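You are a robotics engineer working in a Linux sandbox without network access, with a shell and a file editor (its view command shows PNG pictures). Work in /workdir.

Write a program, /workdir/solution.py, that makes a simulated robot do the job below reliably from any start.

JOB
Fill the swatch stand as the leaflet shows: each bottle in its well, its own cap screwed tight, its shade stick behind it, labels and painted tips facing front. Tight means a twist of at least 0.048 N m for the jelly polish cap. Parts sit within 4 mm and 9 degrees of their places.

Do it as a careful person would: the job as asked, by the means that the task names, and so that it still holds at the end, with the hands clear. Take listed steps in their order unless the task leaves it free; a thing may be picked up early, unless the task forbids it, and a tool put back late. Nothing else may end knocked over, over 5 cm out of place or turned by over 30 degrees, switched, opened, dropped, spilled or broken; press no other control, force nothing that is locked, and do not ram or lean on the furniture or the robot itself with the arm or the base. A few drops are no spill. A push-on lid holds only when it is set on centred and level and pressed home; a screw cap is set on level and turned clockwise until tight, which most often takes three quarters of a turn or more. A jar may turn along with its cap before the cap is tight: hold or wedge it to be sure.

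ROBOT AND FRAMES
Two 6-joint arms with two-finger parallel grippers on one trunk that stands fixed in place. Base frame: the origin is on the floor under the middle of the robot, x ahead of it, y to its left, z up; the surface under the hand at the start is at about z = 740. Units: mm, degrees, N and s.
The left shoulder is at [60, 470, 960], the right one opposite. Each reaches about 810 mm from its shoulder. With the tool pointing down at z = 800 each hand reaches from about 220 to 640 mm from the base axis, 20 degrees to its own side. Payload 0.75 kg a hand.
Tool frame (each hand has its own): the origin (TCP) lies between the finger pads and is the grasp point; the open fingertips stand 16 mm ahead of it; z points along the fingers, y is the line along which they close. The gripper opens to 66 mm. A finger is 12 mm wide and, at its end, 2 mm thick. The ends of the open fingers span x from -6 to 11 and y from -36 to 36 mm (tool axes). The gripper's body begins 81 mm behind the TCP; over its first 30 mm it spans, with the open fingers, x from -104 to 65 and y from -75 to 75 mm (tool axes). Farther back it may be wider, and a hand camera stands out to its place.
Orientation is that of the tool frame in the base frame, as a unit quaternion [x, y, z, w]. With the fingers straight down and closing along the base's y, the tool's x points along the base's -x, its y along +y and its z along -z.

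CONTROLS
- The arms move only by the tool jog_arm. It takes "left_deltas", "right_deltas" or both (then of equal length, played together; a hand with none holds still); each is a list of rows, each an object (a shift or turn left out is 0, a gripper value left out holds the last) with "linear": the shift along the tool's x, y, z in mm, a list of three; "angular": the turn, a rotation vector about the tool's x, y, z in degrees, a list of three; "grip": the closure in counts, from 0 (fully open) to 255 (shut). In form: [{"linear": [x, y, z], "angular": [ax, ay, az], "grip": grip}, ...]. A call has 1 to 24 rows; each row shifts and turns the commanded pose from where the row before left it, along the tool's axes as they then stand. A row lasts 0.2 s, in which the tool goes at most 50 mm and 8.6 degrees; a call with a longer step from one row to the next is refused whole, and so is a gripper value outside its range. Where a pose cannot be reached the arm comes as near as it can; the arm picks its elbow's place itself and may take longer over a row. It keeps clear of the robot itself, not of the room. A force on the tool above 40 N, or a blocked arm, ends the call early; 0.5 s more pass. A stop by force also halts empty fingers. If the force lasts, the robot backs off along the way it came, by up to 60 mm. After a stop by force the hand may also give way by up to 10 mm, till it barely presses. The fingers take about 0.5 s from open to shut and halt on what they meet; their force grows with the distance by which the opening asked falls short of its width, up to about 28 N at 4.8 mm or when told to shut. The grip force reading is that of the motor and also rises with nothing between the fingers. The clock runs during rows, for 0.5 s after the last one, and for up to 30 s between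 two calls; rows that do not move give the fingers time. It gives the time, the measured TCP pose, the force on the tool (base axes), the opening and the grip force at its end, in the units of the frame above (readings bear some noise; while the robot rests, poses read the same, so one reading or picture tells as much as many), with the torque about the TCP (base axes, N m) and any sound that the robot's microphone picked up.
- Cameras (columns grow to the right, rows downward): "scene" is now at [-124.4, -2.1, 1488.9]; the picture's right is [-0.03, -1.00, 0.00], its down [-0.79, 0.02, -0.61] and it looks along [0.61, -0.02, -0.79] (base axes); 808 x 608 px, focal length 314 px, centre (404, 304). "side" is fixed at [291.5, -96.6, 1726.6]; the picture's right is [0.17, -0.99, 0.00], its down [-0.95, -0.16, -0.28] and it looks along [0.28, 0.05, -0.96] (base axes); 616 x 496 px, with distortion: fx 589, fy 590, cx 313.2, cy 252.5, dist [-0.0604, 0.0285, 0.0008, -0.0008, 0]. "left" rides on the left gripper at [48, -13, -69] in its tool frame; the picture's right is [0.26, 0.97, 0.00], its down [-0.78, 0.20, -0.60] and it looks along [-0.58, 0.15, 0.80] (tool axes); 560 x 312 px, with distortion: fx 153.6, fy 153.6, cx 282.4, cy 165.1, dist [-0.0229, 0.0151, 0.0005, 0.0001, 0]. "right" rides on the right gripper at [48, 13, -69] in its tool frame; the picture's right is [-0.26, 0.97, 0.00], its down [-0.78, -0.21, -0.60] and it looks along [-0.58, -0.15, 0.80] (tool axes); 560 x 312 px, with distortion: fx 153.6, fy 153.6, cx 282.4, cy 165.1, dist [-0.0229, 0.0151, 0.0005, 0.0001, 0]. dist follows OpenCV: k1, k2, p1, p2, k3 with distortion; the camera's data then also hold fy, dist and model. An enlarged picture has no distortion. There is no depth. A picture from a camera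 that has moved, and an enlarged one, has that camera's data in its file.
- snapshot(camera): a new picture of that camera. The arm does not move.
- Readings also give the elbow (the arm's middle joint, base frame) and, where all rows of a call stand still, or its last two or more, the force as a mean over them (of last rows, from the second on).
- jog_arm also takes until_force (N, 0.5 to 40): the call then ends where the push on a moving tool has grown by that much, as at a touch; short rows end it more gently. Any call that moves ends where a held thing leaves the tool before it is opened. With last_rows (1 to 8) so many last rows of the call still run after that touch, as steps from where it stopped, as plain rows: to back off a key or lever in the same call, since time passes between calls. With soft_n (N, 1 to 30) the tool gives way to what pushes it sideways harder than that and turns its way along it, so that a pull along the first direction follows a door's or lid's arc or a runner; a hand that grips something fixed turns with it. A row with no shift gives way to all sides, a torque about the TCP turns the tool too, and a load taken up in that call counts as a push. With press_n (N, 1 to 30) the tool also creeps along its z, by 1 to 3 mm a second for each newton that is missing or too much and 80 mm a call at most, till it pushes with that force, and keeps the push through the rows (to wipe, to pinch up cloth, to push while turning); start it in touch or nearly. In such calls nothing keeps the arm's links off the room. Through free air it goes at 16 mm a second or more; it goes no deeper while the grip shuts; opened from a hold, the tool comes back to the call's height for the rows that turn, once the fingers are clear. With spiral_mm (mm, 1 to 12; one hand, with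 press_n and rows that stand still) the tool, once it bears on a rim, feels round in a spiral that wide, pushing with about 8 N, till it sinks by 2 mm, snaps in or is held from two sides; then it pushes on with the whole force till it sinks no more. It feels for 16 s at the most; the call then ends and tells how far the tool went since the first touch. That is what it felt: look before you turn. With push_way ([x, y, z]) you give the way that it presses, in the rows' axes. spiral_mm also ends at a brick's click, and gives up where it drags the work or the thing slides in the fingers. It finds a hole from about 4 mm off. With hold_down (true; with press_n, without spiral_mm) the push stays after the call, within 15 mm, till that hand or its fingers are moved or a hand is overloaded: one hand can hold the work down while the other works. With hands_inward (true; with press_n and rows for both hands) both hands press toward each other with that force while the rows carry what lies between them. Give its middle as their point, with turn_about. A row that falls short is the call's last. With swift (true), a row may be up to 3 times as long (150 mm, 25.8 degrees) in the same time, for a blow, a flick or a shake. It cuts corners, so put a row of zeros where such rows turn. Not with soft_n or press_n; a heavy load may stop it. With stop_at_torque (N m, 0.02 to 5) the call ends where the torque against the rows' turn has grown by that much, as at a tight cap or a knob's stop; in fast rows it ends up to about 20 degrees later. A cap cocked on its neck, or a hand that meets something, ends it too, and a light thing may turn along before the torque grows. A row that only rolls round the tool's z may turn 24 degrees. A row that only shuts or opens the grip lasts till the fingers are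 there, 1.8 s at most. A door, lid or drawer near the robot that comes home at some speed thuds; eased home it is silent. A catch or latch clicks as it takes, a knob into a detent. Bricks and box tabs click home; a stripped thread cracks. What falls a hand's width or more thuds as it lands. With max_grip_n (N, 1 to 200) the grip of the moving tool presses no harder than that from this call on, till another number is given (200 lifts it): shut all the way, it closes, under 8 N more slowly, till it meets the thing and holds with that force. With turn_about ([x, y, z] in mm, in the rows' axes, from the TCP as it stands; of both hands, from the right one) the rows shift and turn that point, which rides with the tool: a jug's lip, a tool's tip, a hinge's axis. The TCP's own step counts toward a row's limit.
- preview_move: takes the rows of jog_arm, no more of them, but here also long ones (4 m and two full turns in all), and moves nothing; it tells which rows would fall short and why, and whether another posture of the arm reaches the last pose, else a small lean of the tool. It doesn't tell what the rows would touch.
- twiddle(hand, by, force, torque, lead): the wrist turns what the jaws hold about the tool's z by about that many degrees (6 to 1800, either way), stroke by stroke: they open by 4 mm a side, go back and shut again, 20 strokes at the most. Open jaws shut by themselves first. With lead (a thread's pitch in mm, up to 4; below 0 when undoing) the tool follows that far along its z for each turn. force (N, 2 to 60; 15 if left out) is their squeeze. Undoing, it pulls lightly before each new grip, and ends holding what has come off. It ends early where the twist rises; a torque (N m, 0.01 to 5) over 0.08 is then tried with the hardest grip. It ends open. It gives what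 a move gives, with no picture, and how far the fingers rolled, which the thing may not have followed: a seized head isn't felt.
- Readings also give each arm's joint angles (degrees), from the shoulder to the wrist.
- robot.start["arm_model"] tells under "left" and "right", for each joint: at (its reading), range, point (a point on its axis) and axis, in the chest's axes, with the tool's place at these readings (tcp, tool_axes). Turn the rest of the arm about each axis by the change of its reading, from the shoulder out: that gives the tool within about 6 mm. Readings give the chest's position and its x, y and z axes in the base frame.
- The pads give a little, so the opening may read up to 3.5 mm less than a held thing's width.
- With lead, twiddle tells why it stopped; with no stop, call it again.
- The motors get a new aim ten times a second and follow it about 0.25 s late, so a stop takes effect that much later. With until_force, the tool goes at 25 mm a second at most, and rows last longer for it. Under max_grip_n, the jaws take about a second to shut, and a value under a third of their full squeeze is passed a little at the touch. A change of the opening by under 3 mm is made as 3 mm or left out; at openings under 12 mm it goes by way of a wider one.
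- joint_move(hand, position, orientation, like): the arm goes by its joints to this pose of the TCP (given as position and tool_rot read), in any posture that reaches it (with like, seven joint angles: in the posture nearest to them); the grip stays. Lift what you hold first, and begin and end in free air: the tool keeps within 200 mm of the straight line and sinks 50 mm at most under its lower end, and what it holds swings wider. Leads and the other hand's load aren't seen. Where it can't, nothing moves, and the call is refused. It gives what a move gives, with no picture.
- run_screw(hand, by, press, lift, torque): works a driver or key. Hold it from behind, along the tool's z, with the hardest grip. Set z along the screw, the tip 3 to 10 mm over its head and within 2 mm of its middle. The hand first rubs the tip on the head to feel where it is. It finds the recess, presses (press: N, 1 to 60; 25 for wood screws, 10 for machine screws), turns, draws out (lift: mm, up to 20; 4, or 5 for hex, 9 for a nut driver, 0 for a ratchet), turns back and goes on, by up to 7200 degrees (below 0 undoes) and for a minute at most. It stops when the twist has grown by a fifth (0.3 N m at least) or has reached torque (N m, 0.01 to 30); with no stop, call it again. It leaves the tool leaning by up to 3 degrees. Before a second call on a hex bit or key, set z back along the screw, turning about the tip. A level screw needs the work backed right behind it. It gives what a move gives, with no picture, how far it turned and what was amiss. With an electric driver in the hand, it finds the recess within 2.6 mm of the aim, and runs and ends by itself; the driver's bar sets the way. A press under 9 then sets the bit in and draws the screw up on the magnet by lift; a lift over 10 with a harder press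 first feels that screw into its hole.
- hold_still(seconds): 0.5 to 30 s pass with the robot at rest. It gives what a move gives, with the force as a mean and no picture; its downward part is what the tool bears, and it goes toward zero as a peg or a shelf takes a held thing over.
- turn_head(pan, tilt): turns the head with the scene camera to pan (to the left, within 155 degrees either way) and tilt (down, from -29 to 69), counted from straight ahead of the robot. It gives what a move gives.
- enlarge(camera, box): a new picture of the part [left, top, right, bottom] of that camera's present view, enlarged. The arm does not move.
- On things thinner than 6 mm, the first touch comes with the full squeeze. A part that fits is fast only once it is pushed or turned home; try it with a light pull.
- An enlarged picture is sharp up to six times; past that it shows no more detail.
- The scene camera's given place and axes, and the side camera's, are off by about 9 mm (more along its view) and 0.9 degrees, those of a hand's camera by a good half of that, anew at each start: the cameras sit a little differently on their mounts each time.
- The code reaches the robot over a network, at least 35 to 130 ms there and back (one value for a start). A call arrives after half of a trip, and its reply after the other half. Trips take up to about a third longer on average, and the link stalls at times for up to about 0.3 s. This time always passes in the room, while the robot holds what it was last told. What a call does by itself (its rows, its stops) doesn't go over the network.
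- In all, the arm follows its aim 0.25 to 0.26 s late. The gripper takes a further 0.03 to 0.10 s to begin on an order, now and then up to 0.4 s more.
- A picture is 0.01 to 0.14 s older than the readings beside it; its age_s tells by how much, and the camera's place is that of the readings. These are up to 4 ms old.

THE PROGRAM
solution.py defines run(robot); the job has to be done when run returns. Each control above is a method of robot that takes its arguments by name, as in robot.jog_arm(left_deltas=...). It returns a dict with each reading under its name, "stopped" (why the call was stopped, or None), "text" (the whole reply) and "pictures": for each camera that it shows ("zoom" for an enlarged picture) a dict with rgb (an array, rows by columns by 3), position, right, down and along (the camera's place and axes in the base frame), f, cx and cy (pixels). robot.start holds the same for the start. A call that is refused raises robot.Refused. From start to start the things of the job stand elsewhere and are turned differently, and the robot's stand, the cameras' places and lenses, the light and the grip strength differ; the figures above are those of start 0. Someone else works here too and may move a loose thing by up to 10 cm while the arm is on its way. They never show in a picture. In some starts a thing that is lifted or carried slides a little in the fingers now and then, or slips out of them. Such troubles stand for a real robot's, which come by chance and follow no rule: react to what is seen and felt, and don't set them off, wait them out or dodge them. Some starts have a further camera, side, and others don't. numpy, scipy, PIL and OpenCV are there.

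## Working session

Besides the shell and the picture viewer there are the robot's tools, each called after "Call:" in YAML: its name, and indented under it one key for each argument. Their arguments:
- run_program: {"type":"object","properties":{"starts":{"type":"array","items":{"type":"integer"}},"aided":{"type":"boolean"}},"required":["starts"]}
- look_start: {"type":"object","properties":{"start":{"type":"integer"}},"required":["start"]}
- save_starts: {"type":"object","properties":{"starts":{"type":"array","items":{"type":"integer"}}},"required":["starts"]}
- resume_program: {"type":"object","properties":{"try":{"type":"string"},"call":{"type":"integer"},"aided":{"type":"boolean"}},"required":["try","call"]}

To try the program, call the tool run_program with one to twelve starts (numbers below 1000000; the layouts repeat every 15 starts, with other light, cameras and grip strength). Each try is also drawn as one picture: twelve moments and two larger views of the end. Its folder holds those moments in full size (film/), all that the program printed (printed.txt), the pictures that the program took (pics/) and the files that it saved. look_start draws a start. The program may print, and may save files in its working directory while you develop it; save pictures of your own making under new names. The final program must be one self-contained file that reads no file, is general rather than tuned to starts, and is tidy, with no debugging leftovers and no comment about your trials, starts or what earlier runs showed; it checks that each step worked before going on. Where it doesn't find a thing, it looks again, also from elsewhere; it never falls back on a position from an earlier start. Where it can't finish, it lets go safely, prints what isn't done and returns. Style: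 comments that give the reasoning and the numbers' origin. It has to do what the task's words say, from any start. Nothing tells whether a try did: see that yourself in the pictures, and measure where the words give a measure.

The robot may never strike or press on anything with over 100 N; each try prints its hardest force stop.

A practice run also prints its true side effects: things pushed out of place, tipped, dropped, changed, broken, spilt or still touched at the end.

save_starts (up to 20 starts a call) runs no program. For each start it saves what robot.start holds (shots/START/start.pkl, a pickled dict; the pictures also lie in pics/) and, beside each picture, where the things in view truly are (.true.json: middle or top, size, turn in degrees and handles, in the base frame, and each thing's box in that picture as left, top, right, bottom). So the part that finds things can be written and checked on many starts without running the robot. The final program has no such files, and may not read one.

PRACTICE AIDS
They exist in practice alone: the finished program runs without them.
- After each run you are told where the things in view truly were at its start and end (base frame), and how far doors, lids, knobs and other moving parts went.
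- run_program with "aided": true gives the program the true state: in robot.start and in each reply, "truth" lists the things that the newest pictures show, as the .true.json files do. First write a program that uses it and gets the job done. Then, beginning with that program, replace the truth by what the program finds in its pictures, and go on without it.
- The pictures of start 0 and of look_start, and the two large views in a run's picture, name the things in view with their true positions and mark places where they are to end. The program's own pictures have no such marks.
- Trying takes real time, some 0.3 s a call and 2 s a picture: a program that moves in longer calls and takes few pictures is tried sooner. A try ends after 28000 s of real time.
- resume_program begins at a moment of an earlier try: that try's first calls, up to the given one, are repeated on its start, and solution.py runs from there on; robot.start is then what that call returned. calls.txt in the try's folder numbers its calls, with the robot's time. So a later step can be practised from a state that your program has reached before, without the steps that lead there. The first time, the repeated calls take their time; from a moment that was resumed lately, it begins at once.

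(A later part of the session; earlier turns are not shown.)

```bash
cd /workdir; for f in devlib.py lib.py fake.py s3.py s3b.py s5.py p1.py mon.py x4.py; do echo "#### $f"; cat dev/$f; done
```

```text
#### devlib.py


# ---------------- development aids ----------------
import pickle,time,traceback,functools,os
np.set_printoptions(precision=1,suppress=True,linewidth=200)
LOG=open('out.txt','w'); NPIC=[0]; T0=time.time(); R=[None]; FITS=[]
def P(*a): print(*[('%.2f'%x if isinstance(x,(float,np.floating)) else x) for x in a],file=LOG,flush=True)
_print=print
def print(*a,**k):
    _print(*a,**k)
    if 'file' not in k: P('PRINT',*a)
def draw(im,view,pts,col):
    for u in view.project(pts)[0]:
        if np.all(abs(u)<5000): cv2.circle(im,tuple(np.round(u*16).astype(int)),8,col,-1,cv2.LINE_AA,4)
def tw(T): return np.r_[T[:3,3],turn_of(T)]
def lean(T): return np.r_[T[:3,3],T[:2,2]/RAD,math.atan2(T[1,0],T[0,0])/RAD] if T[2,2]>.9 else np.r_[T[:3,3],T[:3,2]*100]
def save(w,view,tag,parts=(),kit=True):
    im=(255*(view.image.clip(0,255)/255)**.7).astype(np.uint8)
    if kit: draw(im,view,visible_marks(view,LANDMARKS,HERE,w.screens(view))[::2,0],(255,255,0))
    for p in parts:
        if p.place is not None: draw(im,view,visible_marks(view,p.solids,p.pose,w.screens(view,p),True)[:,0],(255,0,0) if p.shade==5 else (0,255,0))
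    if view.arm: im=np.ascontiguousarray(im[::-1,::-1])
    cv2.putText(im,f'{NPIC[0]} {tag}',(4,16),0,.5,(255,0,0),2)
    cv2.imwrite(f'v{NPIC[0]:03d}.jpg',im[...,::-1],[cv2.IMWRITE_JPEG_QUALITY,93])
    pickle.dump(dict(rgb=view.image.clip(0,255).astype(np.uint8),f=view.focal,c=view.centre,pose=view.pose,arm=view.arm and view.arm.hand,tag=tag,state=state(w)),open(f'v{NPIC[0]:03d}.pkl','wb'))
    NPIC[0]+=1; return NPIC[0]-1
class Proxy:
    def __init__(s,robot,calls=0): s._r=robot; s.calls=calls; s.start=robot.start; s.Refused=robot.Refused; s.truth=None; s.clock=0; s.pics=0
    def __getattr__(s,k):
        def f(**kw):
            r=getattr(s._r,k)(**kw); s.calls+=1; s.pics+=k in('enlarge','snapshot')
            if r.get('truth') and k in('enlarge','snapshot'): s.truth=r['truth']
            s.clock=r.get('clock',s.clock)
            snd=[l for l in r.get('text','').split('\n') if 'sound' in l or 'heard' in l or 'short' in l]
            if r.get('stopped') or snd: P('   !!',s.calls,k,r.get('stopped'),snd)
            return r
        return f
def things(t):
    if isinstance(t,dict): t=t.get('things',None) or [x for v in t.values() if isinstance(v,(list,dict)) for x in things(v)]
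    return t or []
def truth_of(w,p):
    if not R[0].truth or p.place is None: return ''
    st=[t for t in things(R[0].truth) if 'stand' in t['name']]
    c=[t for t in things(R[0].truth) if p.name.split()[0] in t['name']]
    if not c: return ''
    o=np.array(ORIGIN); m=apply(p.pose,{'b':20,'c':4.3,'s':50}[p.name[0]]*Z)+o
    t=min(c,key=lambda t:np.linalg.norm(np.array(t['centre'])-m)); return 'TRUE-est %s y%s t%s'%(np.array(t['centre'])-m,t.get('yaw'),t.get('tilt'))
try: K=int(os.getcwd().split('start')[-1].split('_')[0])
except Exception: K=0
ORIGIN=[583.5 if K%15 in(3,12,13,14) else 533.5,-98 if K%15==11 else -48,772]
def state(w):
    return dict(calls=R[0].calls,arms=[{k:v for k,v in a.__dict__.items() if k not in('robot','load','reply')} for a in w.arms],
        parts=[{k:(v.hand if k=='holder' and v else v) for k,v in p.__dict__.items() if k not in('solids',)} for p in w.parts],
        clutter=[c.corners for c in w.clutter],rest={k:v for k,v in w.__dict__.items() if k not in('robot','arms','parts','clutter','lastview')})
def put_state(w,d):
    w.__dict__.update(d['rest']); w.clutter=[Solid(c,spacing=6) for c in d['clutter']]
    for a,x in zip(w.arms,d['arms']): a.__dict__.update(x)
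    for p,x in zip(w.parts,d['parts']):
        p.__dict__.update({k:v for k,v in x.items() if k not in('goal','seats')})
        if p.holder: p.holder=w.arms[p.holder=='right']; p.holder.load=p
def wrap(cls,name):
    def deco(f):
        g=getattr(cls,name); setattr(cls,name,lambda *a,**k:f(g,*a,**k))
    return deco
@wrap(World,'fit')
def _(g,w,*a):
    r=g(w,*a); FITS.append('%.2f'%r[2]); return r
@wrap(World,'hand_view')
def _(g,w,arm,*a):
    T=arm.tool; v=g(w,arm,*a); w.lastview=v; v.twist=twist_between(T,arm.tool); FITS.clear()
    if not a: P('  cal',save(w,v,'cal'),v.share,v.twist,'bias',arm.bias)
    return v
def seen(g,w,p,tag,*a):
    T=p.pose
    try: return g(w,*a)
    finally:
        v=w.lastview; P('  %s'%tag,save(w,v,tag+' '+p.name,[p]),'#%d'%R[0].calls,'kit %.2f %.1f'%(v.share,np.linalg.norm(v.twist[3:])),'/'.join(FITS),'d',twist_between(T,p.pose),'at',lean(p.pose),truth_of(w,p))
@wrap(World,'watch')
def _(g,w,p,*a): return seen(g,w,p,'see',p,*a)
@wrap(World,'watch_load')
def _(g,w,arm): return seen(g,w,arm.load,'held',arm)
@wrap(World,'find')
def _(g,w,parts,views):
    m=g(w,parts,views); P('FIND','#%d'%R[0].calls,[save(w,v,'scene',w.parts) for v in views if not hasattr(v,'saved') and not setattr(v,'saved',1)],' '.join('%s%s:%s'%(p.name[0],p.shade+1,'-' if p.place is None else '%.0f'%(10*m[p]-.5)+('' if any(p.is_at(s) for s in p.seats) else str(lean(p.place).round().astype(int)))) for p in parts)); return m
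@wrap(World,'calibrate_camera')
def _(g,w,arm):
    r=g(w,arm); P('mount',arm.hand,r,twist_between(arm.told_mount,arm.mount)); return r
_next=next_step
def next_step(w,p,*a):
    t=time.process_time(); r=_next(w,p,*a); arm,T,g,fin=r; tool=T@g[0]
    P(' plan',arm.hand,'tilt %.0f'%(math.acos(-tool[2,2])/RAD),'res %.0f'%arm.reserve(tool),lean(T).round(),'final' if fin else '','cpu %.1f'%(time.process_time()-t)); return r
def step(name):
    @wrap(Job,name)
    def _(g,j,*a,**k):
        pickle.dump(dict(state(j.world),pics={c:{**x,'rgb':x['rgb'][:,:,:1]*0} for c,x in R[0].start['pictures'].items()}),open(f'ck{R[0].calls}.pkl','wb'))
        P(name.upper(),*[x.name for x in a if isinstance(x,Part)],k or '','#%d clock %.0f real %.0f cpu %.0f'%(R[0].calls,R[0].clock,time.time()-T0,time.process_time())); return g(j,*a,**k)
for n in('take','put','tighten','recover','look_round'): step(n)
@wrap(Job,'press')
def _(g,j,arm,T):
    g(j,arm,T); P('  press',twist_between(T,arm.load.pose),'z %.1f'%arm.load.pose[2,3])
@wrap(Job,'twist')
def _(g,j,arm):
    r=g(j,arm); P('  twist %.3f'%r,'#%d'%R[0].calls,arm.opening,arm.reply[arm.hand+'_grip_force'],apply(arm.tool,PINCH)); return r
@wrap(Job,'plan_strokes')
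def _(g,j,cap):
    r=g(j,cap); P(' strokes',r[0].hand,'tilt %.0f'%(math.acos(-r[1][2,2])/RAD),r[2:]); return r
@wrap(Arm,'shut')
def _(g,arm,f):
    g(arm,f)
    if f!=TURNING_GRIP: P('  shut',arm.opening,arm.reply[arm.hand+'_grip_force'])
_run=run
def run(robot):
    R[0]=Proxy(robot)
    if RESUME:
        d=pickle.load(open('/workdir/runs/'+RESUME,'rb')); robot.start['pictures']=d['pics']; R[0].calls=d['calls']
        @wrap(Job,'begin')
        def _(g,j): put_state(j.world,d)
    try: _run(R[0])
    except Exception: P(traceback.format_exc()); _print('CRASH')
    P('END #%d clock %.0f real %.0f cpu %.0f pics %d'%(R[0].calls,R[0].clock,time.time()-T0,time.process_time(),R[0].pics))
#### lib.py
import glob,pickle,sys,time
for _f in sorted(glob.glob('/workdir/src/[a-y]_*.py')): exec(compile(open(_f).read(),_f,'exec'))
from viz import *
np.set_printoptions(precision=2,suppress=True,linewidth=200)
def draw(im,view,marks,col=(0,255,0),sc=1):
    for u in view.project(marks[:,0] if marks.ndim==3 else marks)[0]:
        if np.all(abs(u)<5000): cv2.circle(im,tuple(np.round(((u+.5)*sc-.5)*16).astype(int)),10,col,-1,cv2.LINE_AA,4)
    return im
def rgb(v,g=.7): return gamma(v.image,g)
def load_view(path):
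    d=pickle.load(open(path,'rb')); v=View(dict(rgb=d['rgb'],f=d['f'],cx=d['c'][0]+.5,cy=d['c'][1]+.5),d['pose']); v.d=d; return v
#### fake.py
# kinematic dry run with faked vision: catches crashes and bad ways
from s3b import *
import traceback
k=int(sys.argv[1]); w0,views=make(k); w0.find(w0.parts,views)
base=shift(-np.array([583.5 if k%15 in(3,12,13,14) else 533.5,-98 if k%15==11 else -48,772]))
class Rb:
    Refused=KeyError
    def __init__(s):
        s.start=pickle.load(open('../shots/0/start.pkl','rb')); s.r=dict(s.start); s.t=0; s.n=0
        s.T={h:pose(Rotation.from_quat(s.r[h+'_tool_rot']).as_matrix(),s.r[h+'_position']) for h in('left','right')}
    def jog_arm(s,**k):
        for h in s.T:
            for row in k.get(h+'_deltas',[]):
                s.T[h]=s.T[h]@pose(turn(row.get('angular',[0,0,0])),row.get('linear',[0,0,0])); s.t+=.2
                if 'grip' in row: s.r[h+'_gripper_width']=66*(1-row['grip']/255) if row['grip']<255 else s.r[h+'_gripper_width']-13.5; s.t+=1
            s.r[h+'_position']=s.T[h][:3,3]; s.r[h+'_tool_rot']=Rotation.from_matrix(s.T[h][:3,:3]).as_quat(); s.r[h+'_wrist_torque']=[0,0,.1]
        s.t+=.6; s.n+=1; s.r['stopped']=None; return dict(s.r)
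    def hold_still(s,seconds): return s.jog_arm()
    def turn_head(s,**k): pass
rb=Rb(); Arm.USUAL_LAGS={1:np.zeros(6),-1:np.zeros(6)}
def survey(w):
    if w.head is None:
        w.head=1; w.clutter=w0.clutter
        for a in w.arms: a.base=base
        for p,q in zip(w.parts,w0.parts): p.place=q.place
World.survey=survey; World.calibrate_camera=lambda *a:True; World.hand_view=World.watch=World.watch_load=lambda *a:None; World.fit_at_rest=lambda w,p,v,g,*a:(g,1)
for n in('take','put','tighten'):
    def f(j,p,g=getattr(Job,n),n=n,**k):
        t=time.time(); c=rb.t; g(j,p,**k); print(n[:2]+p.name[0]+str(p.shade+1),'%.0f/%.0f'%(time.time()-t,rb.t-c),end='; ')
    setattr(Job,n,f)
sw=Arm.swing
def swing(a,*st):
    L=sys._getframe(1).f_locals
    if 'best' in L and L['best'][0]>1.5: print('\nSHORT %.1f'%L['best'][0],a.hand,a.tool[:3,3].round(),a.tool_at(st[-1])[:3,3].round())
    sw(a,*st)
Arm.swing=swing
ps=Job.plan_strokes
def f(j,c): r=ps(j,c); print('[',r[0].hand,'%.0f'%(math.acos(-r[1][2,2])/RAD),*r[2:],end=']'); return r
Job.plan_strokes=f
run(rb); print(rb.t,rb.n)
#### s3.py
from lib import *
D={int(f.split('start')[1].split('/')[0]):pickle.load(open(f,'rb')) for f in sorted(glob.glob('../runs/015_*/scene.pkl'))}
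class Fake:
    def __init__(s,d): s.d=d; s.start=pickle.load(open('../shots/0/start.pkl','rb')); s.start['pictures']['scene']=d['whole']
    def enlarge(s,**k): return {'pictures':{'zoom':s.d['wide']}}
def make(k):
    d=D[k]; w=World(Fake(d))
    for a in w.arms: a.joints=joints_of(a.side,hand_pose([300,a.side*400,1000]))
    w.find_kit(); views=[]
    for n in 'LMR':
        v=View(d[n],w.head,w.grey); t,_=w.locate_camera(v,0*Z,spread((.1,.1,.1),.7)); v.pose=motion(t,0*Z)@v.pose; views.append(v)
    return w,views
if __name__=='__main__':
  ims=[]
  for k in D if len(sys.argv)<2 else map(int,sys.argv[1:]):
    t0=time.time(); w,views=make(k); d=D[k]; t1=time.time()
    o=np.array([583.5 if k%15 in(3,12,13,14) else 533.5,-98 if k%15==11 else -48,772])
    for anywhere in (False,True):
        for p in w.parts[::-1] if not anywhere else w.parts:
            if p.place is None: w.search(p,views,anywhere)
    print(k,'kit err',(inverse(w.arms[0].base)[:3,3]-o).round(),turn_of(w.arms[0].base).round(1),w.grey.round(),[round(v.share,2) for v in views],'t %.1f %.1f'%(t1-t0,time.time()-t1),'merits',''.join('%d'%min(9,p.merit*10) if p.place is not None else '-' for p in w.parts))
    tb=[t for t in d['truth'] if 'bottle' in t['name']]; s=''
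    for p,t in zip(w.parts,tb):
        if p.place is not None:
            e=apply(p.place,20*Z)+o-t['centre']; y=(math.atan2(p.place[1,0],p.place[0,0])/RAD-90-t['yaw']+180)%360-180
            v=views[0]; s+=' (%.0f %.0f %.0f; %.0f; %s)'%(*e,y,'/'.join('%.2f'%i if i is not None else '-' for i in (w.ink(p,v,p.place),w.ink(p,v,p.place@FLIP))))
    print('  ',s)
    v=View(d['wide'],w.head,w.grey); im=rgb(v).copy()
    for c in w.clutter: draw(im,v,c.points[c.points[:,2]<0],(255,0,0))
    for p in w.parts:
        if p.place is not None: draw(im,v,visible_marks(v,p.solids,p.place,[])[::3])
    ims.append(im[150:420])
  montage(ims[-4:],2,'a.png')
#### s3b.py
from s3 import *
MADE=pickle.load(open('made.pkl','rb'))
def make(k):
    d=D[k]; w=World(Fake(d)); m,poses=MADE[k]
    for a in w.arms: a.joints=joints_of(a.side,hand_pose([300,a.side*400,1000])); a.base=m['base']
    w.head=m['head']; w.grey=m['grey']; w.clutter=[Solid(c,spacing=6) for c in m['clutter']]
    return w,[View(d[n],p,w.grey) for n,p in zip('LMR',poses)]
#### s5.py
from s3b import *
ims=[]
for k in D if len(sys.argv)<2 else map(int,sys.argv[1:]):
    t0=time.time(); w,views=make(k); d=D[k]
    o=np.array([583.5 if k%15 in(3,12,13,14) else 533.5,-98 if k%15==11 else -48,772])
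    m=w.find(w.parts,views); t1=time.time(); m2=w.find(w.parts,views)
    print(k,'t %.1f %.1f'%(t1-t0,time.time()-t1),'merits',*[''.join('%d'%min(9,x[p]*10-.5) if p.place is not None else '-' for p in w.parts) for x in (m,m2)],end='')
    tb=[t for t in d['truth'] if 'bottle' in t['name']]; s=''
    for p,t in zip(w.parts,tb):
        if p.place is not None:
            e=apply(p.place,20*Z)+o-t['centre']; y=(math.atan2(p.place[1,0],p.place[0,0])/RAD-90-t['yaw']+180)%360-180
            s+=' (%.1f; %.0f)'%(np.linalg.norm(e),y)
    print('  ',s,[ (p.name,p.place[:3,3].round()) for p in w.parts[6:] if p.place is not None and not any(p.is_at(x) for x in p.seats)])
#### p1.py
from s3b import *
for k in D if len(sys.argv)<2 else map(int,sys.argv[1:]):
    w,views=make(k); w.find(w.parts,views); w.arms[0].base=w.arms[1].base=shift(-np.array([583.5 if k%15 in(3,12,13,14) else 533.5,-98 if k%15==11 else -48,772])); out=[]; t0=time.time()
    for p in w.parts:
        s=p.name[0]+p.name.split()[1][1]+':'
        try:
          for leg in range(4):
            arm,T,g,fin=next_step(w,p); tool=T@g[0]
            p.place=inverse(g[0]); p.holder=arm; p.final_grip=g[3]; arm.opening=g[1]
            _,Q,g2,fin=next_step(w,p); p.holder=None; p.place=Q; tool2=Q@g2[0]
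            tilt=lambda t:math.acos(-t[2,2])/RAD
            s+=' %s%.0f(%.0f,%.0f)'%(arm.hand[0].upper(),tilt(tool),arm.reserve(tool),arm.reserve(tool2))
            if fin: break
            s+='@%.0f,%.0f,%.0f'%(*Q[:2,3],turn_of(Q)[2])
        except Trouble as e: s+=" FAIL"+("h" if p.holder else ""); p.holder=None; p.place=p.goal
        out.append(s)
    print(k,'%.0fs'%(time.time()-t0),' | '.join(out))
#### mon.py
import sys,glob,cv2
from viz import *
d=sorted(glob.glob('/workdir/runs/'+sys.argv[1]+'*'))[-1]; ids=[]
for a in sys.argv[2].split(','):
    ids+=list(range(int(a.split('-')[0]),int(a.split('-')[1])+1)) if '-' in a else [int(a)]
ims=[cv2.imread(f'{d}/v{i:03d}.jpg') for i in ids]; ims=[i[...,::-1] for i in ims if i is not None]
H=min(i.shape[0] for i in ims); ims=[cv2.resize(i,None,fx=H/i.shape[0],fy=H/i.shape[0],interpolation=cv2.INTER_AREA) for i in ims]
montage(ims,int(sys.argv[3]) if len(sys.argv)>3 else 3,'a.png',float(sys.argv[4]) if len(sys.argv)>4 else 1)
#### x4.py


def run(robot):
    R[0]=Proxy(robot); rb=R[0]; np.set_printoptions(precision=2)
    arms=[Arm(rb,'left'),Arm(rb,'right')]
    def Q(a): return np.delete(a.reply[a.hand+'_joint angles'],2)
    def raw(a,Ts):
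        a.jog([r for T in Ts for r in a.rows_to(T)]+[{}])
    def go(a,c,n=None):
        s=joints_of(a.side,a.aim); n=n or 2+int(abs(c-s).max()/4); raw(a,[chain(a.side,s+k*(c-s))[0] for k in eased(n)])
    for a in arms: go(a,a.parked)
    a=arms[0]
    T=hand_pose((578,70,915),0,56)@shift(-PINCH); go(a,joints_of(1,above(T,30)))
    def rec(tag): P(tag,Q(a)-joints_of(1,a.aim),twist_between(a.aim,a.reading)[[3,4,5,0,1,2]].round(1))
    for k in range(6):
        raw(a,[above(T,h) for h in(20,40,30,20,10,0)]); rec('same')
    for k in range(10):
        raw(a,[shift((.25*k,0,h))@T for h in(20,40,30,20,10,0)]); rec('shift')
    raw(a,[above(T,h) for h in(20,40,30,20)])
    for k in range(20):
        raw(a,[above(T,19-k)]); rec('down')
    for k in range(16):
        raw(a,[shift((-.5*k,0,0))@T]); rec('back')
    P(a.reply['text'])
```

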